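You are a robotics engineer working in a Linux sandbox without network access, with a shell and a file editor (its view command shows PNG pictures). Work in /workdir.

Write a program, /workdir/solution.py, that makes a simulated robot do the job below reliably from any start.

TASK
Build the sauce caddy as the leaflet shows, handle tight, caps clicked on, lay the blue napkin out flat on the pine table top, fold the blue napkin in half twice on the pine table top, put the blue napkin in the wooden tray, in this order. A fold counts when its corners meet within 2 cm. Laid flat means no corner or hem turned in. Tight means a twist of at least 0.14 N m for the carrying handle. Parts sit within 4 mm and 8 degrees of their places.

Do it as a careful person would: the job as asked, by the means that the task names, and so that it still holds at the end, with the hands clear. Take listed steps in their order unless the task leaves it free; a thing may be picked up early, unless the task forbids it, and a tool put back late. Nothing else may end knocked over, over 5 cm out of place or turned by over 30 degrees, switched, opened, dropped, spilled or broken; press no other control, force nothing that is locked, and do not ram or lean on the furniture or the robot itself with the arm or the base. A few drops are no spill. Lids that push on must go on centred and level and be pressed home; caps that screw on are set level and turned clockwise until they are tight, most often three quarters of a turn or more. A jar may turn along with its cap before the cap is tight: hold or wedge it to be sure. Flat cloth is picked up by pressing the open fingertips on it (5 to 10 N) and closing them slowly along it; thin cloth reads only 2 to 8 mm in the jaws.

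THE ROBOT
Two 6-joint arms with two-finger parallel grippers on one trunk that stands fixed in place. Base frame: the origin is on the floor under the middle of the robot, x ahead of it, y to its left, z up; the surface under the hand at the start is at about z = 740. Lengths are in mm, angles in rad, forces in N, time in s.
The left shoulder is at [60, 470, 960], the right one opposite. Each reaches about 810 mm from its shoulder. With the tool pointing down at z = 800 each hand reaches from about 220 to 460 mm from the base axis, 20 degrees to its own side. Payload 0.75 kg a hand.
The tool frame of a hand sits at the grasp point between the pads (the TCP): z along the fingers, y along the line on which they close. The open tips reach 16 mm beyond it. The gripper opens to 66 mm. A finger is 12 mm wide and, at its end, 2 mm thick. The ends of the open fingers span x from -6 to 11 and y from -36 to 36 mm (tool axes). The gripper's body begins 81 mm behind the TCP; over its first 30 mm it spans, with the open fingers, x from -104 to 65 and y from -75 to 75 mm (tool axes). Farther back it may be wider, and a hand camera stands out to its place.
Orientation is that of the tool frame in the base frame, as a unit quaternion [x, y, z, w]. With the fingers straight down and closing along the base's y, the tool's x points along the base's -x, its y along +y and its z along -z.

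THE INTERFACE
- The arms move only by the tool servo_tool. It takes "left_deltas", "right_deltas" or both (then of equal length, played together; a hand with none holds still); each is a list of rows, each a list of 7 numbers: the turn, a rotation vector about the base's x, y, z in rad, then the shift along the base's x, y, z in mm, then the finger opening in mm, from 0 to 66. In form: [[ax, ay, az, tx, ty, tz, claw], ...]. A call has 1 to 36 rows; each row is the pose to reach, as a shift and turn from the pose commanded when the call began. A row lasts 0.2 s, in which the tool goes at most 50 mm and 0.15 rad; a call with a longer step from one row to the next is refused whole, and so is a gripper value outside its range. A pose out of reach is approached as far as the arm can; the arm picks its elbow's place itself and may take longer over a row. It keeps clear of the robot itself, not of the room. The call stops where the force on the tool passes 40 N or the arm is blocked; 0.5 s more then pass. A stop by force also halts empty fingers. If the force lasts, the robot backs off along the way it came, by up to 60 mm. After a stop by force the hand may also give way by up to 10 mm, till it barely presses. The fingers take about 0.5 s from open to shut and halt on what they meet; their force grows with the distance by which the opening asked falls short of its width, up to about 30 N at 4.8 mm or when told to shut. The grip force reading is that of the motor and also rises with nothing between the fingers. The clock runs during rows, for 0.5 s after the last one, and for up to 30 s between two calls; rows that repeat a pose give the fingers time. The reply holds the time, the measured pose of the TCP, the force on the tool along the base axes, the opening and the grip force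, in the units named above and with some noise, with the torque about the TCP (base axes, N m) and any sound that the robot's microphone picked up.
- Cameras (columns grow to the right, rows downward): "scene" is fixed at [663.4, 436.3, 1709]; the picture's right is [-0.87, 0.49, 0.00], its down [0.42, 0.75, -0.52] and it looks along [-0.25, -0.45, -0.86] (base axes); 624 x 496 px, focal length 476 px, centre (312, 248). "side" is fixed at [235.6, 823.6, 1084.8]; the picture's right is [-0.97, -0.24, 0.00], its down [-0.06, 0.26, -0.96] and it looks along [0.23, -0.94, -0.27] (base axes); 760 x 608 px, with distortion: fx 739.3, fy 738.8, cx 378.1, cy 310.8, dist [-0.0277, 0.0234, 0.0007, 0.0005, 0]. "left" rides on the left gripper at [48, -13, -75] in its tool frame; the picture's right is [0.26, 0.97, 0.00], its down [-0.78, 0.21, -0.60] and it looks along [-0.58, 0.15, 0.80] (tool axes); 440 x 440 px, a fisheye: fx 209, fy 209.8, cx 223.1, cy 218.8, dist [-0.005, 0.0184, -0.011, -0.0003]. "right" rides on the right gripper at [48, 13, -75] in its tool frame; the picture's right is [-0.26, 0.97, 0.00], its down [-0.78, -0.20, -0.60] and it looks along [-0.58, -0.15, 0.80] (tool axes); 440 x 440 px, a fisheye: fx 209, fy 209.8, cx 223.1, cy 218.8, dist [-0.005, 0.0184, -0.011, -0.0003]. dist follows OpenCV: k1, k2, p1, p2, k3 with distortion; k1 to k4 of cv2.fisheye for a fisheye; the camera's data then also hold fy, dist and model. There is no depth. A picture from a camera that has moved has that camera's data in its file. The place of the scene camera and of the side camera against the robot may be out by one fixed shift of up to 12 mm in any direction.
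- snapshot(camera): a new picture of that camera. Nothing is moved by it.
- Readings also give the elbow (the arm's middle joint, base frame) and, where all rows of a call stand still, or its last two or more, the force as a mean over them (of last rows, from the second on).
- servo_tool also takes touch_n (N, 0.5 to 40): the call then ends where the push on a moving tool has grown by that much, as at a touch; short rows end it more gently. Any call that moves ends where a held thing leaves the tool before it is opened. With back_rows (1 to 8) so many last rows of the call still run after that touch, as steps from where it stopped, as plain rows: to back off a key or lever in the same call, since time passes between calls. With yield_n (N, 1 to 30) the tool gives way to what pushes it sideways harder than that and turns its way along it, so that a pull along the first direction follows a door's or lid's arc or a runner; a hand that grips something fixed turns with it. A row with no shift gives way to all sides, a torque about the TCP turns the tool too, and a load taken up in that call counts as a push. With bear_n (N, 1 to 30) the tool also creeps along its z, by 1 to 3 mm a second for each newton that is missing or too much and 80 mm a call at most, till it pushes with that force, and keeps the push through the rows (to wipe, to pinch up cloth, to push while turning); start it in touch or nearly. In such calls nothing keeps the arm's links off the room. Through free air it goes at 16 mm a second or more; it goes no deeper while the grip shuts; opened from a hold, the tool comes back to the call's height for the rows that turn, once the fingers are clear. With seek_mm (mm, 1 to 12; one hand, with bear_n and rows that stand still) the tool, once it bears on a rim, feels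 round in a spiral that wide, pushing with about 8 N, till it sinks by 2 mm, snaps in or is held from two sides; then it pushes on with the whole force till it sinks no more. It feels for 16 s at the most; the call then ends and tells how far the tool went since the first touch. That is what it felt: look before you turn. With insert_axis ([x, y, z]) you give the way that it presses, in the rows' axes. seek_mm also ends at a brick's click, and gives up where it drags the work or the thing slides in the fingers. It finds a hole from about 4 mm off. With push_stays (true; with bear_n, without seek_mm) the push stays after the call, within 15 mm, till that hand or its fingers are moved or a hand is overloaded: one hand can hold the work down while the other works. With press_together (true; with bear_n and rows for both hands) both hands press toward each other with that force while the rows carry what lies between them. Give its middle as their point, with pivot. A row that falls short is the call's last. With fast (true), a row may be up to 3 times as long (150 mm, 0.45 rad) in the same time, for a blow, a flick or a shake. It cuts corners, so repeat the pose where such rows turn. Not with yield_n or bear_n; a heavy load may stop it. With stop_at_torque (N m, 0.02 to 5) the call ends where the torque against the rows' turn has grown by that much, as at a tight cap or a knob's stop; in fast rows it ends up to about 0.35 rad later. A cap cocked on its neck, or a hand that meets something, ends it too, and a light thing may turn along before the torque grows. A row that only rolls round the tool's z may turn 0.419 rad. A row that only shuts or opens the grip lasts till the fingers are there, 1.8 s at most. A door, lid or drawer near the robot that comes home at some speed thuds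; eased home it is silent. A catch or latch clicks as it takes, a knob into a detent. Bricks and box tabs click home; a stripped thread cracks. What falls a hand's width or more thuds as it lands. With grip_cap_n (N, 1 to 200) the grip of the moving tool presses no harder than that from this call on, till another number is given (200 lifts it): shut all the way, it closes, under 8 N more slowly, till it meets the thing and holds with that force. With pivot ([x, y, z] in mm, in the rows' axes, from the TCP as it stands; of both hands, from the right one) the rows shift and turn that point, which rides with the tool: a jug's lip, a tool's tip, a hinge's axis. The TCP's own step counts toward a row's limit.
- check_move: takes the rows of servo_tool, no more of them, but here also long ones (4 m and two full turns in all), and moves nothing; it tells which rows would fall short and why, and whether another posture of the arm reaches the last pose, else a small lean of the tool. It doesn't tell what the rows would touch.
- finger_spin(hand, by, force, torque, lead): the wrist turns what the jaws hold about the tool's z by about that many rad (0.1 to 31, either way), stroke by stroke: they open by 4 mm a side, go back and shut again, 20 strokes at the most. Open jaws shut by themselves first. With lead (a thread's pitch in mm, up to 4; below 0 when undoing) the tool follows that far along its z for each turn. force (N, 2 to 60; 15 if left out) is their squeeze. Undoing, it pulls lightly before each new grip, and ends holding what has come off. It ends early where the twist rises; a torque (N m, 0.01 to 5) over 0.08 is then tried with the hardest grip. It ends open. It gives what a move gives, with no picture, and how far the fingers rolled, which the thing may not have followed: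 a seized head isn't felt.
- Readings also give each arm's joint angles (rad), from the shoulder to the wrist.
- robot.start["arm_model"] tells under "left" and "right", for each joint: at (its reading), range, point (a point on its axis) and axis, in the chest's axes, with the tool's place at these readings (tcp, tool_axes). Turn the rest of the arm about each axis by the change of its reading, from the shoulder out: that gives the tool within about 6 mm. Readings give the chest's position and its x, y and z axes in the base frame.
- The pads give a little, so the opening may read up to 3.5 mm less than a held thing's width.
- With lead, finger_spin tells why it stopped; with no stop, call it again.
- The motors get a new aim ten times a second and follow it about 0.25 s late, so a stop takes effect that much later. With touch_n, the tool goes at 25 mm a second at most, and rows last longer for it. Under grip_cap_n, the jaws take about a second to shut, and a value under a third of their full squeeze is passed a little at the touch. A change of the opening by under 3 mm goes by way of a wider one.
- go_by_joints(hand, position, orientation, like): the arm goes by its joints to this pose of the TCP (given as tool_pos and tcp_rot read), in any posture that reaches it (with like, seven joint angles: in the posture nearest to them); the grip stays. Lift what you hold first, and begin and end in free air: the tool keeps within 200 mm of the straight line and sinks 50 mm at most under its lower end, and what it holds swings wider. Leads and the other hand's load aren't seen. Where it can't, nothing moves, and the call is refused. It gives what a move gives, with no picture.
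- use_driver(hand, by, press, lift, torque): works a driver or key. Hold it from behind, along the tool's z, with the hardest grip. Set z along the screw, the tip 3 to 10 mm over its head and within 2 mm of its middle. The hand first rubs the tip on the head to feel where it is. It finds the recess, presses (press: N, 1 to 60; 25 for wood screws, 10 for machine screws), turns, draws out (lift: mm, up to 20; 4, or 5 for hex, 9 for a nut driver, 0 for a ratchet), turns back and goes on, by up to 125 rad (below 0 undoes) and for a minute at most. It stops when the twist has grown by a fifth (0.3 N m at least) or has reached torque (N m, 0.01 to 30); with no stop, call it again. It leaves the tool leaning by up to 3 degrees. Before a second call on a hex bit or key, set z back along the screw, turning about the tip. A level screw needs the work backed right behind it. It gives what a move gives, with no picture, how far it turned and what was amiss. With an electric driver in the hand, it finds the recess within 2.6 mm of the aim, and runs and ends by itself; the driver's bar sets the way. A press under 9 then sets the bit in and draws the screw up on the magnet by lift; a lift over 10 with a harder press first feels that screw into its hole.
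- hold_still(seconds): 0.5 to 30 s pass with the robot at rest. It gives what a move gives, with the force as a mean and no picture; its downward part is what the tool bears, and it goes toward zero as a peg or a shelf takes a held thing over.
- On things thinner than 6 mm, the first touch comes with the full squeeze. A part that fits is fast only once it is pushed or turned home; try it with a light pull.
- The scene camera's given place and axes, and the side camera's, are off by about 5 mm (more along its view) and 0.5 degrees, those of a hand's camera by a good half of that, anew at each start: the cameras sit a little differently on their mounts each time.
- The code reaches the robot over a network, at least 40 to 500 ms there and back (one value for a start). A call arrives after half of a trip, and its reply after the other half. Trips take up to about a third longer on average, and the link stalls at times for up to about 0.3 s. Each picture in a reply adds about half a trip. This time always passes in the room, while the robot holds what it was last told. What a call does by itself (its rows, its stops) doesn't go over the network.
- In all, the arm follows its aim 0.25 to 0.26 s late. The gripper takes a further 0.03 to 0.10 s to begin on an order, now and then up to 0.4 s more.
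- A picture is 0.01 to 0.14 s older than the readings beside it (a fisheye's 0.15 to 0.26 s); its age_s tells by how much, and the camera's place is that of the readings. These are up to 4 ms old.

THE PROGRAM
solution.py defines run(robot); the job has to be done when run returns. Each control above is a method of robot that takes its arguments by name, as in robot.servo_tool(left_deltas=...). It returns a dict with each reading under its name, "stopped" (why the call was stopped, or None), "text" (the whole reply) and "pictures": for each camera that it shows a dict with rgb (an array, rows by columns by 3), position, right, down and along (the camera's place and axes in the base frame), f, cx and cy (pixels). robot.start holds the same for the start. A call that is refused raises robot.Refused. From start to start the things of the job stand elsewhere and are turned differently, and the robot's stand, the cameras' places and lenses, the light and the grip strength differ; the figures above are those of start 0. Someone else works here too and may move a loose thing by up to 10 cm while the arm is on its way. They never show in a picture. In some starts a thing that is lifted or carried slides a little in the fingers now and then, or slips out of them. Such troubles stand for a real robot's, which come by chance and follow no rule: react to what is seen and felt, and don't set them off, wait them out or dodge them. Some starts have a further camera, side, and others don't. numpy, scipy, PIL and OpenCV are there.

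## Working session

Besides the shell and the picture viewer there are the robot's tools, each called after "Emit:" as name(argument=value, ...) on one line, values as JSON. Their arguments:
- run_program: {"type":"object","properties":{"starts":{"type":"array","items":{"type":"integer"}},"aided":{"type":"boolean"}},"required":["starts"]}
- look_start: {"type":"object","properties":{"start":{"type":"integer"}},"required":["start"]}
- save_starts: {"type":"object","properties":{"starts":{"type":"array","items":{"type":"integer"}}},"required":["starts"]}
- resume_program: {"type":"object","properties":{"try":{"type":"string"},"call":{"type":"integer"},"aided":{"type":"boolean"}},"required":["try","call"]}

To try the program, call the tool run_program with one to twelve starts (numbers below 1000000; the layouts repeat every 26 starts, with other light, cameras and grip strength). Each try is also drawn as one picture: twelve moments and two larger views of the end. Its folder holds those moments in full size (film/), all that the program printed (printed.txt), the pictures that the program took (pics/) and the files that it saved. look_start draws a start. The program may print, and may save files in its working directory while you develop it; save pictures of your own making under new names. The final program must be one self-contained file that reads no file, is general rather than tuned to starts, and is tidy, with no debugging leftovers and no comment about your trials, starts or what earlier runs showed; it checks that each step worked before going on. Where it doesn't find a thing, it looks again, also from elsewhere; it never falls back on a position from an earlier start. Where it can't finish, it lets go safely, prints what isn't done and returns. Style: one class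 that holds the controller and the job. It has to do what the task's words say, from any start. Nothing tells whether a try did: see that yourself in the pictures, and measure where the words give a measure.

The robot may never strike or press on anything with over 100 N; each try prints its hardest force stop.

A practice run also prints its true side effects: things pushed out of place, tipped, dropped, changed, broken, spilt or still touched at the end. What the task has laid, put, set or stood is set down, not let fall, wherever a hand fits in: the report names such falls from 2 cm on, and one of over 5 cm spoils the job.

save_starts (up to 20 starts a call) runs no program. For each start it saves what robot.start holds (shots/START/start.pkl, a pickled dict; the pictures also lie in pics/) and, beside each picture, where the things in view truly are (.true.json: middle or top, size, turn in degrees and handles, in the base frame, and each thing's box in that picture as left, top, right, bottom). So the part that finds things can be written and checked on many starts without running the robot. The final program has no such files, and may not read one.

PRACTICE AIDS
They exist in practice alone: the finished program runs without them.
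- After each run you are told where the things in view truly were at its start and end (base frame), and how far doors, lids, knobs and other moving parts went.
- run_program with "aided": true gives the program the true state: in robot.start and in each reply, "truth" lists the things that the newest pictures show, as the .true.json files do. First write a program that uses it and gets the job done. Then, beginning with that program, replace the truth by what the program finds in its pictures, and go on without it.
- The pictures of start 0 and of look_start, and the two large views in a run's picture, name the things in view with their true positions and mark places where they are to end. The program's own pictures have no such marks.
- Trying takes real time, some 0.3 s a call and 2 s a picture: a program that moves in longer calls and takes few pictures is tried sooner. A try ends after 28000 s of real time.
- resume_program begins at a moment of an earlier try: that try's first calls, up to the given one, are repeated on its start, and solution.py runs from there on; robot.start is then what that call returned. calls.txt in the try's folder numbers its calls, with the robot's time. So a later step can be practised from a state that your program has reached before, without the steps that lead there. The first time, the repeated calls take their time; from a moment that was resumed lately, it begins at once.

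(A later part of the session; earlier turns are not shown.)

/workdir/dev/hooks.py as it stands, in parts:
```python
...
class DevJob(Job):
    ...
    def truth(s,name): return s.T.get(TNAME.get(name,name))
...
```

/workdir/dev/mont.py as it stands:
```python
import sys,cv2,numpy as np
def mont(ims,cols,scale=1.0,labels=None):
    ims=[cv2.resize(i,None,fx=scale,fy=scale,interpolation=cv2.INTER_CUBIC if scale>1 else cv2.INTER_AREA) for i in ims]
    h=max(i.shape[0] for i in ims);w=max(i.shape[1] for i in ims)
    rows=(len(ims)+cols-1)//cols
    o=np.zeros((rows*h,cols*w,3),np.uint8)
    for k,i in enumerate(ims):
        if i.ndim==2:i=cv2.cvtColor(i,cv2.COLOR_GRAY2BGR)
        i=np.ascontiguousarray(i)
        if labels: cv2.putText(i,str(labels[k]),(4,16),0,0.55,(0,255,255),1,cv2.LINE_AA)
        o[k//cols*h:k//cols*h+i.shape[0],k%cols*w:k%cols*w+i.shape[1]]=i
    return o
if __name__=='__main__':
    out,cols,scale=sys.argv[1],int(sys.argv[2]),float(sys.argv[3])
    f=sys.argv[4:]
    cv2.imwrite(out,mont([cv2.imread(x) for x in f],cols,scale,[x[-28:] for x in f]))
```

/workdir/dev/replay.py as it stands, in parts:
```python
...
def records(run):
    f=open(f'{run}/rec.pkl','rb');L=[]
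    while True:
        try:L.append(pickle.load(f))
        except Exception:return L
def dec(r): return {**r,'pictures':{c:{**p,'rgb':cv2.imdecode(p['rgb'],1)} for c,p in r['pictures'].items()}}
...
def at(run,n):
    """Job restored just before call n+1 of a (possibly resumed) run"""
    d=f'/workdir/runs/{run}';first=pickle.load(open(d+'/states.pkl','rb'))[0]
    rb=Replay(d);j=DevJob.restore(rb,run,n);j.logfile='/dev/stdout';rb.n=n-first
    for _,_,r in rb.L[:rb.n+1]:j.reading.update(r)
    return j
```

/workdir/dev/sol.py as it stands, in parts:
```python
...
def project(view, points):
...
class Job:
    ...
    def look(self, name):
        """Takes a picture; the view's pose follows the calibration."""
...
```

```bash
cd /workdir; cat src/50_motion.py; sed -n 283,300p src/85_napkin.py; cat dev/x2.py; cat dev/build.py; ls dev; cat dev/t.py | tail -60
```

```text
class Job:
    """Controls the robot and does the job. A step that can't be done raises RuntimeError."""

    def __init__(self, robot):
        self.robot = robot
        self.reading = dict(robot.start)
        self.snaps = self.steps_done = 0
        self.things = {}
        self.heap = np.zeros((0, 3))
        self.bench = self.napkin = None
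        self.sense = -1
        self.cameras = {}
        self.arms = {}
        for name, picture in robot.start['pictures'].items():
            camera = self.cameras[name] = Record(pine=None, mount=self.camera_pose(picture))
            if name in HANDS:
                camera.mount = compose(invert(self.read_pose(name)), camera.mount)
                camera.error = unknown([.006] * 3 + [3, 3, 6])
                self.arms[name] = Record(
                    error=unknown([.025, .02, .02, .06, .04, .05, 5, 5, 5]), gap=OPEN, load=None,
                    play=np.radians([.08, .5, .4, .15, .25, .1]), slack=np.zeros(6))
            else:
                camera.error = unknown([.009] * 3 + [8, 8, 12])

    # ------------------------------------------------------------ moving

    def call(self, control, **arguments):
        reply = getattr(self.robot, control)(**arguments)
        self.reading.update(reply)
        self.snaps += any(line.startswith('heard') and 'snap' in line for line in reply['text'].split('\n'))
        self.follow_up()
        return reply

    def read_pose(self, hand):
        return (np.array(self.reading[hand + '_tool_pos'], float),
                Rotation.from_quat(self.reading[hand + '_tcp_rot']).as_matrix())

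    def gap(self, hand):
        return self.reading[hand + '_finger_gap']

    def joints(self, hand):
        return inverse(hand, *self.read_pose(hand), self.reading[hand + '_joint angles'][4])

    def joints_for(self, hand, pose, roll=0.):
        error = self.arms[hand].error.value
        return inverse(hand, pose[0] - error[6:], pose[1], roll) - error[:6]

    def tool(self, hand, joints=None):
        """Where the tool truly is, now or at these joint readings."""
        error = self.arms[hand].error.value
        pos, rot = forward(hand, (self.joints(hand) if joints is None else joints) + error[:6])
        return pos + error[6:], rot

    def send(self, steps, **options):
        """Plays (shift, turn) steps, counted from the present command, in calls of legal size."""
        still = (np.zeros(3), np.eye(3))
        rows = {hand: [still] for hand in steps}
        for row in zip(*steps.values()):
            count = 1 + int(max(max(norm(pos - done[-1][0]) / 49.5,
                                    norm(turn_vector(rot @ done[-1][1].T)) / .148)
                                for (pos, rot), done in zip(row, rows.values())))
            for step, done in zip(row, rows.values()):
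                done += between(done[-1], step, count)
        for first in range(0, max(map(len, rows.values())) - 1, 36):
            reply = self.call('servo_tool', **options, **{
                hand + '_deltas': [np.r_[turn_vector(rot @ done[first][1].T), pos - done[first][0],
                                         self.arms[hand].gap].tolist()
                                   for pos, rot in done[first + 1:first + 37]]
                for hand, done in rows.items()})
            if reply['stopped'] or 'out of reach' in reply['text']:
                return {**reply, 'stopped': reply['stopped'] or 'out of reach'}
        return reply

    def stay(self, hands, rows, **options):
        return self.send({hand: [(np.zeros(3), np.eye(3))] * rows for hand in hands}, **options)

    def grip(self, hand, gap, **options):
        self.arms[hand].gap = gap
        return self.stay([hand], 4, **options)

    def slide_fingers(self, hands, gap, drifts=None, **options):
        """Opens or shuts the fingers slowly; for each mm that they shut, a hand turns and shifts by its drift."""
        for _ in range(4):
            count = int(max(abs(gap - self.gap(hand)) for hand in hands) / 4) + 2
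            rows = {}
            for hand in hands:
                gaps = np.clip([*np.linspace(self.gap(hand), gap, count), gap, gap], 0, OPEN)
                moves = np.outer(gaps[0] - gaps[1:], drifts[hand] if drifts else np.zeros(6))
                rows[hand + '_deltas'] = np.c_[moves, gaps[:-1]].tolist()
                self.arms[hand].gap = gap
            reply = self.call('servo_tool', **rows, **options)
            if not reply['stopped'] and all(abs(self.gap(hand) - gap) < 10 for hand in hands):
                break

    def follow(self, tracks, speed=1., rest=0, **options):
        """Moves along tracks of joint angles, leading each joint by the lag that weight and friction cause."""
        poses = [[forward(hand, q) for q in track] for hand, track in tracks.items()]
        lengths = np.max([[max(norm(b[0] - a[0]) / 36, norm(turn_vector(b[1] @ a[1].T)) / .11)
                           for a, b in zip(way, way[1:])] for way in poses], 0)
        marks = np.r_[0, np.cumsum(lengths + 1e-6)]
        time = np.linspace(0, 1, int(marks[-1] / speed) + 3)[1:]
        eased = marks[-1] * (time - .1 * np.sin(2 * np.pi * time) - .025 * np.sin(4 * np.pi * time))
        steps, before = {}, {}
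        for hand, track in tracks.items():
            arm = self.arms[hand]
            before[hand], last, steps[hand] = arm.slack, track[0], []
            start = forward(hand, last - sag(last) + arm.slack * arm.play)
            for q in np.transpose([np.interp(eased, marks, joint) for joint in np.transpose(track)]):
                arm.slack = np.clip(arm.slack + (q - last) / .0015, -1, 1)
                pos, rot = forward(hand, q - sag(q) + arm.slack * arm.play)
                steps[hand].append((pos - start[0], rot @ start[1].T))
                last = q
            steps[hand] += steps[hand][-1:] * rest
        reply = self.send(steps, **options)
        if not (reply['stopped'] or options) and marks[-1] < 5:
            for hand, track in tracks.items():
                arm = self.arms[hand]
                reversal = (arm.slack - before[hand]) * (abs(track[-1] - track[0]) > .02)
                short = np.clip(track[-1] - self.joints(hand), -.012, .012)
                arm.play = np.clip(arm.play + .07 * reversal * short, 0, .022)
        return reply

    def line(self, hand, poses, start=None):
        """The track that leads straight from pose to pose."""
        track = [self.joints(hand) if start is None else start]
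        for a, b in zip([self.tool(hand, track[0]), *poses], poses):
            for pose in between(a, b, 12):
                track.append(self.joints_for(hand, pose, track[-1][3]))
        return track

    def swing(self, hand, pose):
        """The track on which all joints turn evenly to a pose."""
        return list(np.linspace(self.joints(hand), self.joints_for(hand, pose), 25))

    def move(self, hand, *poses, **options):
        return self.follow({hand: self.line(hand, poses)}, **options)

    def settle(self, hand, pose, tolerance=1.5, tries=4):
        """Moves to a pose, and on until the soft arm has really got there."""
        for _ in range(tries):
            pos, rot = self.tool(hand)
            if (norm((pose[0] - pos) * (1, 1, .4)) < tolerance
                    and norm(turn_vector(pose[1] @ rot.T)) < .015 * tolerance):
                return True
            if self.move(hand, pose, speed=.5, rest=1)['stopped']:
                break
        return False

    def empty_hands(self):
        return [hand for hand in HANDS if self.arms[hand].gap > 0]

    def rest_pose(self, hand):
        return np.array([290., 600. * SIDE[hand], 1060.]), pointing(.3 * SIDE[hand])

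        if self.hover(spots):
            self.touch_down(spots, 6)
            closing = {hand: self.tool(hand)[1][:, 1] for hand in spots}
            drifts = {hand: np.r_[0, 0, 0, P['drift'] * y * np.sign(y @ spots[hand].across)]
                      for hand, y in closing.items()}
            self.slide_fingers(spots, max(spot.stroke for spot in spots.values()), drifts, **bearing_down(6))
            self.lift(spots, 80)
            self.hang('smoothed')

    def lay_flat(self):
        """Takes the napkin up and lays it out anew until it lies flat; gives its corners."""
        crease, before = None, 0.
        for attempt in range(18):
            outline = self.view_napkin()
            self.bench = self.choose_bench()
            self.say('FLAW', flaw(outline, FLAT, FLAT), sides_of(quadrangle(outline)).round())
            if flaw(outline, FLAT, FLAT) < 30 and norm((self.napkin - self.bench) * (1.7, 1, 0)) < 70:
                for hem in (-FAR, FAR):
rng=np.random.default_rng(int(abs(job.reading['left_tool_pos'][0]*10+job.reading['right_tool_pos'][1]*1000)))
key=KEYS.get(int(round(job.reading['left_tool_pos'][0]*10)),'A')
def clear(job,t,to):
    for _ in range(3):
        c=job.grasp_costs('right',t,(t.pos,t.rot),22)
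        if job.pick('right',t,TILTS[c.argmin()]):
            s=job.free_spots(t);job.set_down('right',s[norm(s-to).argmin()]);break
        if t.pos is None:job.locate(t)
def prep(job):
    job.survey();job.say('VAR',key)
    c=job.things['caddy'];d=rot_z(.245)@LEFT;R=pointing(.245-np.pi/2);p=at_height(c.pos-d*92,TABLE+36)
    job.park('right');job.arms['left'].gap=OPEN;job.travel('left',(p+UP*70,R));job.move('left',(p,R),speed=.4,rest=1);job.move('left',(p+d*105,R),speed=.3,rest=1)
    job.move('left',(p+d*90,R),(p+d*90+UP*120,R));c.pos=np.array([366.,273,TABLE]);job.park('left')
    job.attempt(clear,job,job.things['handle'],(430,-620,TABLE))
    job.attempt(clear,job,min((t for t in job.things.values() if t.kind=='cap'),key=lambda t:abs(t.pos[1])),(560,-620,TABLE))
    job.heap=np.zeros((0,3));job.free_hands();job.say('BUILT')
    job.choose_bench=lambda:np.array([420.,-20,TABLE]);job.bench=job.choose_bench()
def cycle(job,tray):
    c=job.lay_flat()
    for step in (job.fold_across,job.fold_along):
        for _ in range(3):
            job.say('STEP',step.__name__);r=step(c);job.give_up_hold();c=quadrangle(job.view_napkin())
            if r:break
    if tray:
        job.say('STEP tray');job.draw_into_tray(c);job.give_up_hold();job.view_in_tray()
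def limit(T):
    view=job.view_napkin
    def v():
        o=view()
        if job.reading['t']>T:raise KeyError('time')
        return o
    job.view_napkin=v
"""build.py final | build.py dev 'python statements using job'"""
import sys,glob
src=''.join(open(f).read() for f in sorted(glob.glob('/workdir/src/*.py')))
open('/workdir/dev/sol.py','w').write(src)
if len(sys.argv)>1:
    if sys.argv[1]=='dev':
        body=sys.argv[2] if len(sys.argv)>2 else 'job.run()'
        if body.endswith('.py'): body=open(body).read()
        src+='\n\nBODY='+repr(body)+'\n'+open('/workdir/dev/wrap.py').read()
    open('/workdir/solution.py','w').write(src)
compile(src,'x','exec')
__pycache__
a.py
base0.py
base1.py
bc.py
body
build.py
cal1.pkl
cal1.py
cal2.py
cal3.py
cal4.py
cal5.py
cal6.py
cl
cu.py
cx.py
cz.py
e.py
e1.py
ed.py
fc.py
ff
fl
fr.py
fr2.py
fs.py
fv.py
hl.py
hm.py
hooks.py
hv.py
hw.py
j.py
k.py
keep15.pkl
keys.py
lay.py
lg
m1.py
m2.py
m3.py
m4.py
mont.py
mp.py
nl
o1.txt
o2.txt
plan0.py
pm
pq.py
pt.pkl
pt.py
pv.py
q.py
replay.py
rl.py
s1.py
s2.py
sa.py
sag.py
sm.py
smoke.py
sol.py
sp.py
sq.py
src_bak1
src_bak10
src_bak2
src_bak3
src_bak4
src_bak5
src_bak6
src_bak7
src_bak8
src_bak9
st.py
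t.py
tm
tr.py
traced.txt
tv.py
v.py
vis0.py
vis1.py
vis2.py
w.py
world.py
wrap.py
x1.py
x2.py
x3.py
KEYS= {2658: 'A', 3767: 'B', 3521: 'A', 3511: 'B', 2606: 'A', 3220: 'B', 3480: 'A', 3650: 'B', 3090: 'A', 2650: 'B', 3626: 'A', 3557: 'B'}
rng=np.random.default_rng(int(abs(job.reading['left_tool_pos'][0]*10+job.reading['right_tool_pos'][1]*1000)))
key=KEYS.get(int(round(job.reading['left_tool_pos'][0]*10)),'A')
def clear(job,t,to):
    for _ in range(3):
        c=job.grasp_costs('right',t,(t.pos,t.rot),22)
        if job.pick('right',t,TILTS[c.argmin()]):
            s=job.free_spots(t);job.set_down('right',s[norm(s-to).argmin()]);break
        if t.pos is None:job.locate(t)
def prep(job):
    job.survey();job.say('VAR',key)
    c=job.things['caddy'];d=rot_z(.245)@LEFT;R=pointing(.245-np.pi/2);p=at_height(c.pos-d*92,TABLE+36)
    job.park('right');job.arms['left'].gap=OPEN;job.travel('left',(p+UP*70,R));job.move('left',(p,R),speed=.4,rest=1);job.move('left',(p+d*105,R),speed=.3,rest=1)
    job.move('left',(p+d*90,R),(p+d*90+UP*120,R));c.pos=np.array([366.,273,TABLE]);job.park('left')
    job.attempt(clear,job,job.things['handle'],(430,-620,TABLE))
    job.attempt(clear,job,min((t for t in job.things.values() if t.kind=='cap'),key=lambda t:abs(t.pos[1])),(560,-620,TABLE))
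    job.heap=np.zeros((0,3));job.free_hands();job.say('BUILT')
    job.choose_bench=lambda:np.array([420.,-20,TABLE]);job.bench=job.choose_bench()
def cycle(job,tray):
    c=job.lay_flat()
    for step in (job.fold_across,job.fold_along):
        for _ in range(3):
            job.say('STEP',step.__name__);r=step(c);job.give_up_hold();c=quadrangle(job.view_napkin())
            if r:break
    if tray:
        job.say('STEP tray');job.draw_into_tray(c);job.give_up_hold();job.view_in_tray()
def limit(T):
    view=job.view_napkin
    def v():
        o=view()
        if job.reading['t']>T:raise KeyError('time')
        return o
    job.view_napkin=v
P.update(dict(A=dict(sdip=-.045,drift=.55,wipe=0,bite=(15,42.)),B=dict(sdip=-.03,drift=.55,wipe=30,bite=(21,54.)))[key])
prep(job);limit(600)
c=job.lay_flat();del job.view_napkin
def do(step,c):
    job.say('STEP',step.__name__,key);r=step(c);job.give_up_hold();o=job.view_napkin();c=quadrangle(o)
    job.say('FLAW',flaw(o,146,290 if step==job.fold_across else 146),sides_of(c).round());return r,c
r,c=do(job.fold_across,c)
if not r:r,c=do(job.fold_across,c)
r,c=do(job.fold_along,c)
if not r:r,c=do(job.fold_along,c)
def close(c):
    k=corner_of(c,-FAR,-LEFT).pos;job.park('left')
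    for h,tilt in((1.57,.8),(.9,.7)):
        R=pointing(h,tilt);job.swing_to({'right':job.leaning('right',k+UP*120-rot_z(h)[:,0]*25,R)})
        job.lead({'right':[(k+UP*22-rot_z(h)[:,0]*25,R)]},rest=3);job.look('right');job.say('CLOSE');job.lift(['right'],100)
job.attempt(close,c)
job.say('STEP tray');r=job.carry_to_tray(c);tip=job.fingertips('right');job.give_up_hold();o=job.view_in_tray()
if r and o is not None:
    q=quadrangle(o);k=norm(q-tip).argmin();K=cloth_corner(q[k]+0,q[k]-q[(k+1)%4],1)
    run.__globals__['TABLE']=746.
    job.smooth_corners({'right':stroke_spot(K,28)})
    run.__globals__['TABLE']=740.
    job.view_in_tray()
```

```bash
cd /workdir; cat src/10_geometry.py; cat dev/fs.py; cat dev/ff; cat dev/fv.py
```

```text
"""Builds the sauce caddy, then spreads the napkin, folds it twice and lays it in the tray.

Lengths are in mm and angles in rad. A pose is a position and a rotation matrix in the base
frame. The arms and cameras are calibrated against the things on the table at the start, and
every thing is looked at again just before and after it is handled.
"""
from itertools import permutations, product
from types import SimpleNamespace as Record

import cv2
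import numpy as np
from scipy.interpolate import CubicHermiteSpline
from scipy.ndimage import gaussian_filter1d, minimum_filter1d
from scipy.spatial import KDTree
from scipy.spatial.transform import Rotation

FAR, LEFT, UP = np.eye(3)
TABLE = 740.
GAMMA = 1.9

STEPS = ('build the sauce caddy', 'lay the napkin flat', 'fold it in half', 'fold it in half again',
         'put it in the tray')

# The robot.
HANDS = ('left', 'right')
SIDE = {'left': 1, 'right': -1}
OTHER = {'left': 'right', 'right': 'left'}
SHOULDER = {hand: np.array([60., 470. * SIDE[hand], 960.]) for hand in HANDS}
UPPER_ARM, CRANK, FOREARM, HAND_LENGTH = 305.94, 0.1974, 300., 199.7
JOINT_LOW = np.array([-2.9, -1.7, 0.52, -2.9, -1.7, -2.9])
JOINT_HIGH = np.array([2.9, 1.205, 2.9, 2.9, 2.08, 2.9])
STAND = np.array([130., 860.])  # The x and z of the upper front edge of what the arms stand on.
WRIST_STIFFNESS = 16.  # N m for each rad.
OPEN, HOVER = 66., 55.
FINGERTIP = np.array([3.7, 0., 16.])
TILTS = np.array([0, .15, .3, .45, .6, .7, .8, .9, 1., 1.2, 1.45, -.15, -.3, -.5])
# The inner and outer edge of the shut finger on the tool's +y side: (outward along y, tip, root).
FINGER_EDGES = [(-1, (-2.7, .15, 12), (-19.7, 5, -35)), (1, (9.35, 2.85, 12), (14.7, 14.65, -15))]
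# The left hand's first views: its place, the spot it points at, its heading. The right mirrors it.
SURVEY = [(330, 540, 1090, 430, 440, -.3), (500, 600, 1040, 520, 420, -1.4),
          (540, 340, 1020, 530, 290, -2.2), (390, 380, 980, 400, 240, -.4),
          (320, 230, 1110, 450, 170, -.2), (400, 50, 1050, 500, -20, -.5),
          (410, 100, 990, 450, 190, 1.), (470, 310, 1010, 620, 300, 0.)]

# The things. Round ones are given by their outline, as (radius, height) from the foot up.
PROFILE = {
    'bottle': [(20.5, 0), (22.5, 2), (22.5, 72), (12, 83), (12, 93.5), (10.5, 95)],
    'cap': [(15.6, 0), (15.8, 14), (5, 15), (2.3, 32)],
    'salt': [(20.5, 0), (22.5, 2), (22.5, 69), (17, 74.5), (8, 76)],
    'handle': [(12, 0), (12, 12), (6, 13), (6, 114), (10, 114), (15, 120), (15, 136), (10, 142)],
}
CYLINDERS = {'bottle': [(22.5, 0, 78), (12, 78, 95)], 'cap': [(16, 0, 14), (5, 14, 32)],
             'salt': [(22.5, 0, 76)], 'handle': [(12, 0, 12), (6, 12, 114), (15, 114, 142)]}
# Where each part is gripped: the height on it, that point's place in the tool frame, the width there.
GRASP = {'bottle': (90., (3, 0, 11), 24.), 'cap': (8., (3, 0, 11), 32.),
         'salt': (62., (3, 0, 9), 45.), 'handle': (128., (0, 0, 4), 30.)}
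# The tilts at which fallen parts come to rest, and where they are gripped then.
FALLS = {'bottle': [1.571], 'cap': [1.571, 2.2], 'salt': [1.571], 'handle': [1.546]}
FALLEN_GRASP = {'bottle': (58., (3, 0, 6), 45.), 'cap': (8., (3, 0, 9), 32.),
                'salt': (56., (3, 0, 6), 45.), 'handle': (75., (3, 0, 7), 12.)}
CAP_TILTS = (-.6, .85)  # The tool's tilts at which it can set a cap on the table.
BOX = {'caddy': (68., 68., 28.), 'tray': (110., 110., 22.), 'table': (350., 700., 0.)}
WELL_OFFSET, WELL_RADIUS, WELL_FLOOR = 36., 23.4, 8.
CAP_SEAT = 84.
NAPKIN, FLAT, HALVED = 300., 289., 145.
LEAFLET_HALF, LEAFLET_LEAN, LEAFLET_HEIGHT, LEAFLET_DEPTH = 210., 152., 265., 193.
SAUCES = ('green', 'yellow', 'red')
# The leaflet's plan, seen from above with the caddy's brass plate toward -y.
WELL_OF = {'red': (-1, 1), 'yellow': (1, 1), 'green': (-1, -1), 'white': (1, -1)}


# ---------------------------------------------------------------- geometry

def rot_x(angle):
    c, s = np.cos(angle), np.sin(angle)
    return np.array([[1., 0, 0], [0, c, -s], [0, s, c]])


def rot_y(angle):
    c, s = np.cos(angle), np.sin(angle)
    return np.array([[c, 0, s], [0, 1., 0], [-s, 0, c]])


def rot_z(angle):
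    c, s = np.cos(angle), np.sin(angle)
    return np.array([[c, -s, 0], [s, c, 0], [0, 0, 1.]])


def turn(vector):
    return cv2.Rodrigues(np.array(vector, float))[0]


def turn_vector(rot):
    return Rotation.from_matrix(rot).as_rotvec()


def norm(v):
    return np.linalg.norm(v, axis=-1)


def unit(v):
    return v / (norm(v)[..., None] + 1e-9)


def bearing(v):
    return np.arctan2(v[1], v[0])


def wrap(angle, period=2 * np.pi):
    return (angle + period / 2) % period - period / 2


def least_turned(rot, former):
    """Of the four rotations in which a square looks the same, the nearest to the former one."""
    return rot_z(wrap(bearing((rot @ former.T)[:, 0]), np.pi / 2)) @ former


def at_height(point, z):
    return np.array([point[0], point[1], z], float)


def compose(a, b):
    return a[0] + a[1] @ b[0], a[1] @ b[1]


def invert(pose):
    return -pose[0] @ pose[1], pose[1].T


def ring(radius, z, count):
    angle = np.arange(count) * 2 * np.pi / count
    return np.c_[radius * np.cos(angle), radius * np.sin(angle), np.full(count, float(z))]


def grid(centre, half_x, half_y, step):
    x, y = np.meshgrid(np.arange(-half_x, half_x + .1, step), np.arange(-half_y, half_y + .1, step))
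    return np.c_[x.ravel(), y.ravel(), np.zeros(x.size)] + centre


def pointing(heading, tilt=0., spin=0.):
    """A tool that points down, tilted toward the heading, then spun about its own z."""
    return rot_z(heading) @ rot_y(np.pi - tilt) @ rot_z(spin)


def aimed(direction, heading):
    """A tool that points along the direction, with its camera looking toward the heading."""
    z = unit(direction)
    y = unit(np.cross(rot_z(heading)[:, 0], z))
    return np.c_[np.cross(y, z), y, z]


def arm_frames(hand, q):
    """Elbow, wrist and tool rotation at the joint angles q."""
    sign = -SIDE[hand]
    upper = rot_z(sign * q[0]) @ rot_y(q[1] + CRANK)
    fore = upper @ rot_y(q[2] - CRANK)
    elbow = SHOULDER[hand] + upper[:, 2] * UPPER_ARM
    rot = fore @ rot_z(sign * q[3]) @ rot_y(q[4]) @ rot_z(sign * q[5])
    return elbow, elbow + fore[:, 2] * FOREARM, rot


def forward(hand, q):
    _, wrist, rot = arm_frames(hand, q)
    return wrist + rot[:, 2] * HAND_LENGTH, rot


def inverse(hand, pos, rot, roll=0.):
    """Joint angles for a pose, the forearm's nearest to roll; beyond reach, the stretched arm's."""
    sign = -SIDE[hand]
    wrist = pos - rot[:, 2] * HAND_LENGTH - SHOULDER[hand]
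    span = norm(wrist)
    heading, pitch = bearing(wrist), np.arccos(wrist[2] / span)
    excess = UPPER_ARM ** 2 - FOREARM ** 2
    upper = pitch - np.arccos(min(1., (span ** 2 + excess) / (2 * UPPER_ARM * span)))
    fore = pitch + np.arccos(np.clip((span ** 2 - excess) / (2 * FOREARM * span), -1, 1))
    m = (rot_z(heading) @ rot_y(fore)).T @ rot
    bend = 1 if np.cos(sign * np.arctan2(m[1, 2], m[0, 2]) - roll) > 0 else -1
    return np.array([sign * heading, upper - CRANK, fore - upper + CRANK,
                     sign * bearing(bend * m[:, 2]), bend * np.arccos(np.clip(m[2, 2], -1, 1)),
                     sign * np.arctan2(bend * m[2, 1], -bend * m[2, 0])])


def sag(q):
    """How far the joints give way under the arm's weight."""
    upper, fore = np.sin([q[1] + CRANK, q[1] + q[2]])
    return np.array([0, .019 * upper + .008 * fore, .007 * fore, 0, 0, 0])


def within_limits(q):
    return ((q > JOINT_LOW) & (q < JOINT_HIGH)).all(-1)


def between(a, b, count):
    """Evenly spaced poses after a, up to b."""
    swing = turn_vector(b[1] @ a[1].T)
    return [(a[0] + (b[0] - a[0]) * t, turn(swing * t) @ a[1])
            for t in np.arange(1, count + 1) / count]


"""fold stats"""
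import sys,glob,re,numpy as np
n=lambda v:np.linalg.norm(v,axis=-1)
f=lambda a:str(np.round(a).astype(int).tolist()).replace(', ',',')
for d in sorted(glob.glob(f'/workdir/runs/{int(sys.argv[1]):03d}_start*'),key=lambda d:int(d.split('start')[1])):
    ev=[]
    for l in open(d+'/log.txt'):
        if m:=re.search(r'^(\d+) .*(?:HANG|NAP) (\w+) (\[\[.*?\]\])',l):
            t=re.search(r'tips \[(.*?)\] \[(.*?)\]',l);ev.append((m[2],np.array(eval(m[3]),float),t and np.array([t[1].split(),t[2].split()],float),l))
        elif m:=re.search(r'STEP (.*)',l):ev.append(('STEP',m[1],None,l))
        elif m:=re.search(r'FLAW (\S+)',l):ev.append(('FLAW',round(float(m[1])),None,l))
    if not any(e[0]=='STEP' for e in ev):continue
    print('==',d.split('start')[1]);o='';step=''
    for i,(k,C,T,l) in enumerate(ev):
        if k=='FLAW':
            if step:o+=f' fl{C}'
            continue
        if k=='STEP':
            if not step:o=f'  flat z{f(V[:,2]-741)} s{f(n(V-np.roll(V,1,0)))}'
            print(o);o='  '+C+' @'+l.split()[0];step=C
            if step.startswith('fold_across'):
                ix=np.argsort(V[:,0]);near=sorted(ix[:2],key=lambda i:-V[i,1]);far=sorted(ix[2:],key=lambda i:-V[i,1])
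            continue
        if step.startswith('fold_across'):
            if k in('down','off','smoothed'):o+=f' {k} '+f(C[near]-C[far])
        elif step:
            o+=f' {k} {f(n(C[near]-C[far]))}'
            if k in('off','laid','down','held'):o+=f'/{n(C[:,None]-C).max():.0f}'
        V=C
    print(o)
#!/bin/bash
# ff run: log + side views + final top view
grep -h "FREE\|FLAW\|STEP\|SHUT\|LEVEL\|HANG\|NAP\|LANDED\|AIM\|STOP\|Error\|measure corner\|False" ../runs/0$1_start*/log.txt | sed "s/, /,/g; s/  */ /g" | cut -c1-200
MM=${MM:-330} python3 fv.py $1 400 4 $(ls -d ../runs/0$1_start* | sed 's/.*start//')
python3 - <<F
import cv2,glob,numpy as np
a=cv2.imread('../v/a.png');T=[cv2.resize(cv2.imread(f)[45:-45,45:-45],(300,300)) for f in sorted(glob.glob('../runs/0$1_start*/top_*.png'))][-(a.shape[0]//300):]
T+=[0*a[:300,:300]]*(a.shape[0]//300-len(T));cv2.imwrite('../v/a.png',np.hstack([a,np.vstack(T)]))
F
"""fv.py run size cols start:from:to ... : zoomed side/scene pictures at HANG moments"""
from replay import *
import re
ims=[];sz=int(sys.argv[2]);cols=int(sys.argv[3])
for a in sys.argv[4:]:
    s,lo,hi=(a.split(':')+[0,9999])[:3] if ':' not in a else a.split(':')
    d=f'/workdir/runs/{int(sys.argv[1]):03d}_start{s}';L=records(d);first=pickle.load(open(d+'/states.pkl','rb'))[0]
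    for l in open(d+'/log.txt'):
        if (m:=re.search(r'^(\d+) .*HANG (\w+) (\[\[.*?\]\])',l)) and int(lo)<=int(m[1])<=int(hi) and m[2] not in os.environ.get('SKIP','').split():
            p=list(dec(L[int(m[1])-first][2])['pictures'].values())[0];C=np.array(eval(m[3]),float)
            c=(C.min(0)+C.max(0))/2;c[2]=min(max(c[2],760),1000);c[0]=max(c[0],335) if c[1]>-230 else c[0];v=c-p['position'];z=v@p['along']
            u=np.array([p['cx'],p['cy']])+p['f']*np.array([v@p['right'],v@p['down']])/z;k=sz/(float(os.environ.get('MM',330))*p['f']/z)
            im=cv2.warpAffine(p['rgb'][...,::-1],np.array([[k,0,sz/2-k*u[0]],[0,k,sz*.3-k*u[1]]]),(sz,int(sz*.6)),flags=cv2.INTER_CUBIC)
            cv2.putText(im,f'{s}:{m[1]} {m[2]}',(2,11),0,.4,(0,0,255));ims.append(im)
ims+=[0*ims[0]]*(-len(ims)%cols)
cv2.imwrite('/workdir/v/a.png',np.vstack([np.hstack(ims[i:i+cols]) for i in range(0,len(ims),cols)]))
```

```bash
cd /workdir/dev; cat replay.py; cat wrap.py; grep -h CLOSE ../runs/080_start*/log.txt | head -30
```

```text
import pickle,sys,os,glob,time
os.environ.setdefault('OMP_NUM_THREADS','1');os.environ.setdefault('OPENBLAS_NUM_THREADS','1')
from sol import *
import sol
from mont import mont
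cv2.setNumThreads(1)
exec(open('/workdir/dev/hooks.py').read())
def records(run):
    f=open(f'{run}/rec.pkl','rb');L=[]
    while True:
        try:L.append(pickle.load(f))
        except Exception:return L
def dec(r): return {**r,'pictures':{c:{**p,'rgb':cv2.imdecode(p['rgb'],1)} for c,p in r['pictures'].items()}}
class End(BaseException):pass
class Replay:
    class Refused(Exception):pass
    def __init__(s,run,stop=None): s.L=records(run);s.start=dec(s.L[0][2]);s.n=0;s.stop=stop
    def __getattr__(s,name):
        def f(**k):
            s.n+=1
            if s.n>=len(s.L) or s.L[s.n][0]!=name or (s.stop and s.n>s.stop): raise End(s.n,name)
            return dec(s.L[s.n][2])
        return f
def rundir(s,n=None): return sorted(glob.glob(f'/workdir/runs/{"%03d"%n if n else "*"}_start{s}'))[-1]
def mk(run,stop=None,log='/dev/null'):
    j=DevJob(Replay(run,stop));j.logfile=log;return j
COL=dict(red=(0,0,255),green=(0,255,0),yellow=(0,255,255),blue=(255,0,0),brown=(0,70,140),white=(255,255,255),dark=(120,0,120),pine=(90,110,110))
def paint(v): return np.clip(sum(v.maps[k][...,None]/255*np.array(c) for k,c in COL.items()),0,255).astype(np.uint8)
def dots(im,uv,sc,col,r=7):
    for u in np.reshape(uv,(-1,2)):
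        if np.abs(u).max()<2000:cv2.circle(im,tuple((((u+.5)*sc-.5)*8).astype(int).tolist()),r,col,-1,cv2.LINE_AA,3)
def show(v,things=(),sc=1,sight=(),mask=True):
    im=cv2.resize(v.smooth[...,::-1],None,fx=sc,fy=sc,interpolation=cv2.INTER_CUBIC)
    if mask:cv2.drawContours(im,cv2.findContours(cv2.resize(v.free,None,fx=sc,fy=sc,interpolation=0),cv2.RETR_LIST,1)[0],-1,(160,0,160),1)
    for t in things:
        if t.pos is None:continue
        P=template('leaflet')[0] if t.kind=='leaflet' else np.vstack([e[0] for e in outlines(t,(v.pos-t.pos)@t.rot)])
        dots(im,project(v,P@t.rot.T+t.pos),sc,(255,255,0))
    for s in sight:
        if s.view is v:dots(im,s.pixels,sc,(0,0,255))
    return im
def at(run,n):
    """Job restored just before call n+1 of a (possibly resumed) run"""
    d=f'/workdir/runs/{run}';first=pickle.load(open(d+'/states.pkl','rb'))[0]
    rb=Replay(d);j=DevJob.restore(rb,run,n);j.logfile='/dev/stdout';rb.n=n-first
    for _,_,r in rb.L[:rb.n+1]:j.reading.update(r)
    return j
import pickle, traceback, time as _time
cv2.setNumThreads(1)
class Recorder:
    def __init__(s,rb):
        s.rb=rb;s.start=rb.start;s.Refused=rb.Refused;s.f=open('rec.pkl','wb');s.n=0;s.put('start',{},rb.start)
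    def put(s,name,k,r):
        r=dict(r);r['pictures']={c:{**p,'rgb':cv2.imencode('.png',p['rgb'])[1]} for c,p in r.get('pictures',{}).items()}
        pickle.dump((name,k,r),s.f);s.f.flush()
    def __getattr__(s,name):
        def f(**k):
            r=getattr(s.rb,name)(**k);s.n+=1;s.put(name,k,r);return r
        return f
exec(open('/workdir/dev/hooks.py').read())
def run(robot):
    m=__import__('re').match(r'#resume (\S+) (\d+)',BODY)
    job=DevJob.restore(Recorder(robot),m[1],int(m[2])) if m else DevJob(Recorder(robot));t0=_time.time()
    try: exec(open('/workdir/dev/cx.py').read()+BODY,{**globals(),'job':job})
    except Exception:
        job.say(traceback.format_exc());print(traceback.format_exc().splitlines()[-1])
    job.keep();job.say('END real',round(_time.time()-t0),'cpu',round(_time.process_time()))
306 t677 CLOSE
310 t684 CLOSE
258 t530 CLOSE
262 t537 CLOSE
259 t512 CLOSE
263 t518 CLOSE
357 t740 CLOSE
361 t746 CLOSE
250 t549 CLOSE
254 t557 CLOSE
239 t585 CLOSE
243 t594 CLOSE
302 t610 CLOSE
306 t618 CLOSE
321 t662 CLOSE
325 t668 CLOSE
277 t583 CLOSE
281 t591 CLOSE
305 t672 CLOSE
309 t679 CLOSE
```

```bash
cd /workdir/dev; cat hooks.py cx.py; cat > clv.py <<'E'
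from replay import *
import re
ims=[]
for d in sorted(glob.glob('/workdir/runs/080_start*'))[:8]:
    L=records(d)
    for l in open(d+'/log.txt'):
        if 'CLOSE' in l:
            n=int(l.split()[0]);p=list(dec(L[n][2])['pictures'].values())[0]
            im=p['rgb'][...,::-1].copy();cv2.putText(im,d.split('start')[1]+':'+str(n),(5,20),0,.6,(0,0,255));ims.append(im)
ims=ims[:12]
cv2.imwrite('/workdir/v/a.png',np.vstack([np.hstack(ims[i:i+4]) for i in range(0,len(ims),4)]))
E
python3 clv.py
```

```text
np.set_printoptions(precision=2,suppress=True,linewidth=200)
TNAME={'caddy':'sauce caddy','salt':'salt shaker','handle':'carrying handle','tray':'wooden tray','table':'pine table top','leaflet':'leaflet',**{f'{c} bottle':f'{c} squeeze bottle' for c in SAUCES},**{f'{c} cap':f'{c} nozzle cap' for c in SAUCES}}
class DevJob(Job):
    logfile='log.txt'
    def __init__(s,robot):
        s.T={t['name']:t for t in robot.start.get('truth',[])};s.views=[]
        super().__init__(robot)
    def say(s,*a):
        with open(s.logfile,'a') as f: print('%d t%.0f'%(s.robot.n,s.reading['t']),*a,file=f)
    def dump(s):
        return {k:v for k,v in vars(s).items() if k not in('robot','reading','views','things','arms','logfile') and not callable(v)}|dict(
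          things={n:{k:(v.name if k=='base' and v else v) for k,v in vars(t).items() if k not in('pose','unknowns')} for n,t in s.things.items()},
          arms={h:{k:(v.name if k=='load' and v else v) for k,v in vars(a).items()} for h,a in s.arms.items()})
    @classmethod
    def restore(c,robot,run,n):
        f=open(f'/workdir/runs/{run}/states.pkl','rb')
        while True:
            m,d=pickle.load(f)
            if m==n:break
        s=c.__new__(c);s.robot=robot;robot.n=n;s.reading=dict(robot.start);vars(s).update(d)
        s.things={k:Record(**{'fall':0.,**t}) for k,t in d['things'].items()};s.arms={h:Record(**a) for h,a in d['arms'].items()}
        for t in s.things.values():t.base=s.things.get(t.base)
        for a in s.arms.values():a.load=s.things.get(a.load)
        return s
    def keep(s):
        if s.logfile=='log.txt':
            with open('states.pkl','ab') as f:pickle.dump((s.robot.n,s.dump()),f)
    def call(s,control,**k):
        s.keep()
        r=super().call(control,**k)
        s.T.update({t['name']:t for t in r.get('truth',[])})
        x=[l.replace('; the commanded pose is now the measured one','')[:150] for l in r['text'].split('\n') if l and not l.startswith(('left_','right_','chest','t:','stops so far','left joints','right joints'))]
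        if control!='snapshot' and (x or r['stopped']): s.say('  <',control,{a:b for a,b in k.items() if 'deltas' not in a and a!='insert_axis'},'STOP' if r['stopped'] else '',x)
        return r
    def truth(s,name): return s.T.get(TNAME.get(name,name))
    def tr(s,name):
        t=s.truth(name)
        return t and '[T %s z%s tilt %s yaw %s]'%(t['centre'][:2],t['foot_top_z'],t.get('tilt'),t['yaw'])
    def measure(s,views,thing,*a,**k):
        p=thing.pos;r=super().measure(views,thing,*a,**k)
        if len(views)<6 and k.get('reaches')!=(12,7,4,2) and not(len(a)>2 and a[2][0]==5):s.say('  measure',thing.name,thing.pos.round(1),'d',(thing.pos-p).round(1),'axis',np.degrees(thing.rot[:2,2]).round(1),'share %.2f'%r,s.tr(thing.name) or '')
        return r
    def settle(s,hand,pose,*a,**k):
        n=s.robot.n;r=super().settle(hand,pose,*a,**k);p,R=s.tool(hand)
        s.say('  settle',s.robot.n-n,(p-pose[0]).round(1),np.degrees(turn_vector(R@pose[1].T)).round(1));return r
    def press(s,hand,*a,**k):
        p=s.tool(hand)[0];r=super().press(hand,*a,**k);L=s.arms[hand].load
        s.say('  press',a,k,'moved',(s.tool(hand)[0]-p).round(1),'F',s.reading[hand+'_ft_force'],'gap',s.gap(hand),'load-seat',(L.pos-s.seat(L)[0]).round(1) if L is not None and L.base is not None else '');return r
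def _short(x):
    if isinstance(x,Record):return getattr(x,'name','rec')
    if isinstance(x,np.ndarray):return str(x.round(1).tolist()) if x.size<13 and x.shape!=(3,3) else 'arr'
    if isinstance(x,(list,tuple)):return '('+','.join(map(_short,x[:6]))+')'
    if isinstance(x,dict):return '{'+','.join(f'{k}:{_short(v)}' for k,v in x.items())+'}'
    if isinstance(x,float):return '%.2f'%x
    return getattr(x,'__name__',str(x))
def _trace(name):
    import functools
    def f(s,*a,**k):
        s.say('>',name,_short(a));r=getattr(Job,name)(s,*a,**k)
        if r is not None:s.say('=',name,_short(r),'gaps',s.gap('left'),s.gap('right'))
        return r
    if hasattr(Job,name):setattr(DevJob,name,functools.wraps(getattr(Job,name))(f))
for _n in open('/workdir/dev/traced.txt').read().split():_trace(_n)
def pairs(t):
    C=np.array(t['own_corners']);return [(f'{a}{b}',int(round(norm(C[a]-C[b])))) for a in range(4) for b in range(a) if norm(C[a]-C[b])<70]
def _draw(s,tag,vs,o,marks=()):
    t=s.truth('blue napkin');c=np.array([420.,0,TABLE+2]) if o is None else (o.min(0)+o.max(0))/2
    s.say('NAP',tag,*([np.array(t['own_corners']).astype(int).tolist(),'open',round(100*t.get('lies_open',0)),t.get('top_z'),pairs(t)] if t else []))
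    P=grid(c,220,220,1).reshape(441,441,3).transpose(1,0,2)[::-1,::-1]
    acc=0;W=0
    for v in vs:
        px=project(v,P);w=(sample(v.free,px)*(sample(np.maximum(v.maps['cloth'],v.maps['bare']),px)+.01)*v.focal[0]/norm(P-v.pos)*abs(unit(P-v.pos)[...,2]))**8+1e-25
        acc=acc+w[...,None]*sample(v.smooth,px)/s.cameras[v.name].pine*(200,160,105);W=W+w[...,None]
    im=np.ascontiguousarray((255*np.clip(acc/W,0,1)**.8).astype(np.uint8)[...,::-1])
    uv=lambda p:(220-(np.asarray(p,float)-c)[...,1::-1])
    if o is not None:
        dots(im,uv(o[::4]),1,(0,255,255),4)
        K=corners_of(o);s.say('   area %.0f'%area(o)**.5,[(*k.pos[:2].astype(int).tolist(),int(np.degrees(k.angle)),int(k.blunt)) for k in K])
        for k in K:dots(im,uv(k.pos),1,(0,160,0),20)
    if t:
        for i,p in enumerate(t['own_corners']):dots(im,uv(p),1,(0,0,255),14);cv2.putText(im,str(i),tuple((uv(p)+4).astype(int).tolist()),0,.45,(0,0,255))
    for m in marks:dots(im,uv(m),1,(255,255,255),24)
    cv2.putText(im,f'{s.robot.n} {tag} {c[:2].astype(int)}',(3,14),0,.5,(0,0,0))
    if s.logfile=='log.txt':cv2.imwrite('top_%04d.png'%s.robot.n,im)
    return im
DevJob.draw=_draw
def dots(im,uv,sc,col,r=7):
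    for u in np.reshape(uv,(-1,2)):
        if np.abs(u).max()<2000:cv2.circle(im,tuple((((u+.5)*sc-.5)*8).astype(int).tolist()),r,col,-1,cv2.LINE_AA,3)
def _hang(s,tag):
    s.look('side' if 'side' in s.cameras else 'scene');t=s.truth('blue napkin')
    s.say('HANG',tag,*([np.array(t['own_corners']).astype(int).tolist(),pairs(t)] if t else []),'tips',s.fingertips('left').round(),s.fingertips('right').round(),'span %.1f'%norm(s.fingertips('left')-s.fingertips('right')),'Fy',s.reading['left_ft_force'][1],s.reading['right_ft_force'][1],'g',s.gap('left'),s.gap('right'))
DevJob.hang=_hang
```

View /workdir/v/a.png

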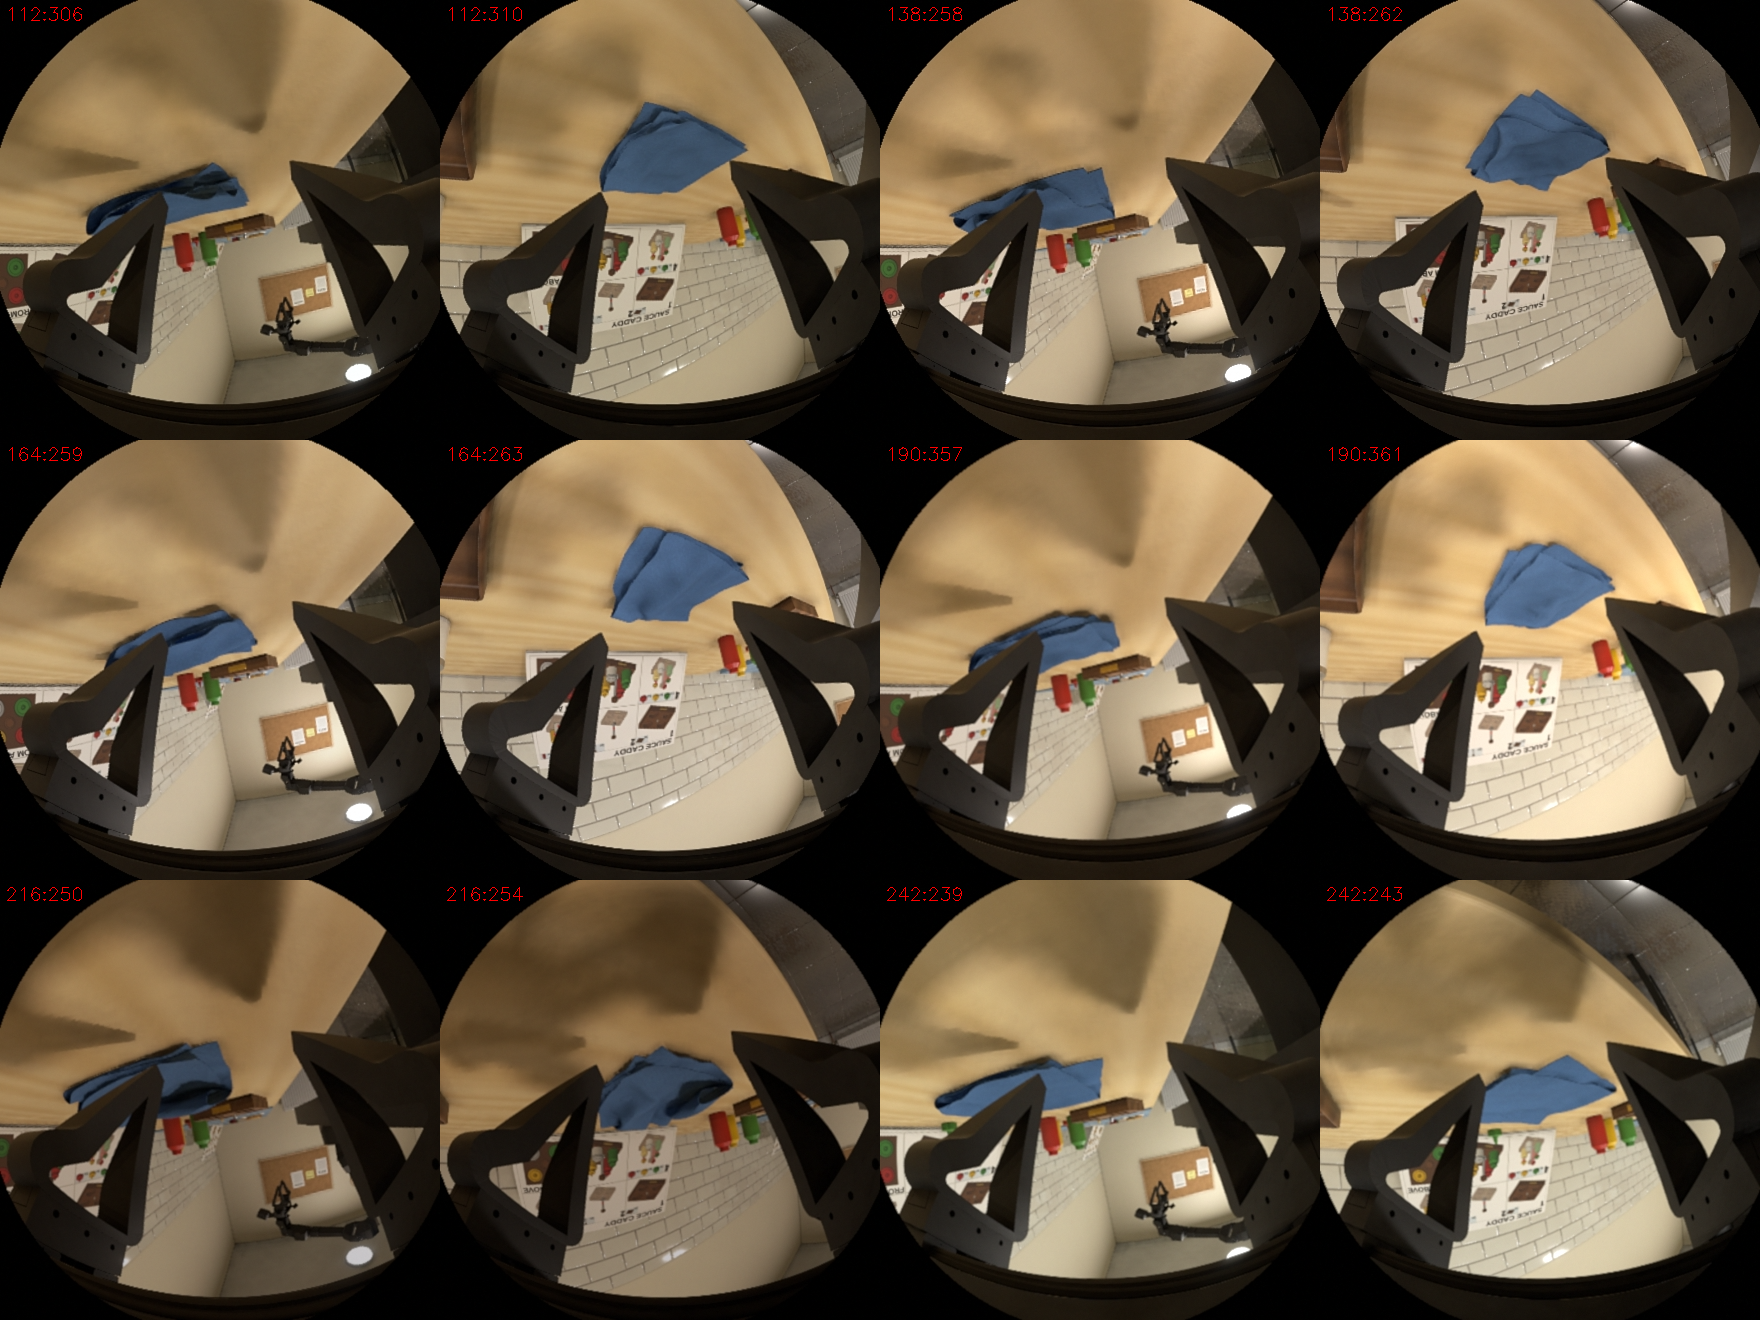

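```bash
cd /workdir/dev; cat > clv.py <<'E'
from replay import *
import re
ims=[]
for d in sorted(glob.glob('/workdir/runs/080_start*')):
    L=records(d)
    ns=[int(l.split()[0]) for l in open(d+'/log.txt') if 'CLOSE' in l]
    for n in ns[1:]:
        j=at(d.split('/')[-1],n-1);j.logfile='/dev/null';v=j.look('right');C=np.array(j.truth('blue napkin')['own_corners'],float)
        p=list(dec(L[n][2])['pictures'].values())[0];uv=project(v,C);c=np.median(uv,0)+(0,22);k=4.5
        M=np.array([[-k,0,300+k*c[0]],[0,-k,190+k*c[1]]])
        im=cv2.warpAffine(p['rgb'][...,::-1],M,(600,380),flags=cv2.INTER_CUBIC)
        im=np.clip((im.astype(float)-(70,40,10))*3,0,255).astype(np.uint8)
        for u in uv:cv2.circle(im,(M@[*u,1]).astype(int).tolist(),3,(0,0,255),-1)
        cv2.putText(im,d.split('start')[1]+':'+str(n)+' cam '+str((v.pos-C.mean(0)).round()),(5,20),0,.6,(0,0,255));ims.append(im)
ims=ims[:9]
cv2.imwrite('/workdir/v/a.png',np.vstack([np.hstack(ims[i:i+3]) for i in range(0,len(ims),3)]))
E
python3 clv.py
```

```text
(no output)
```

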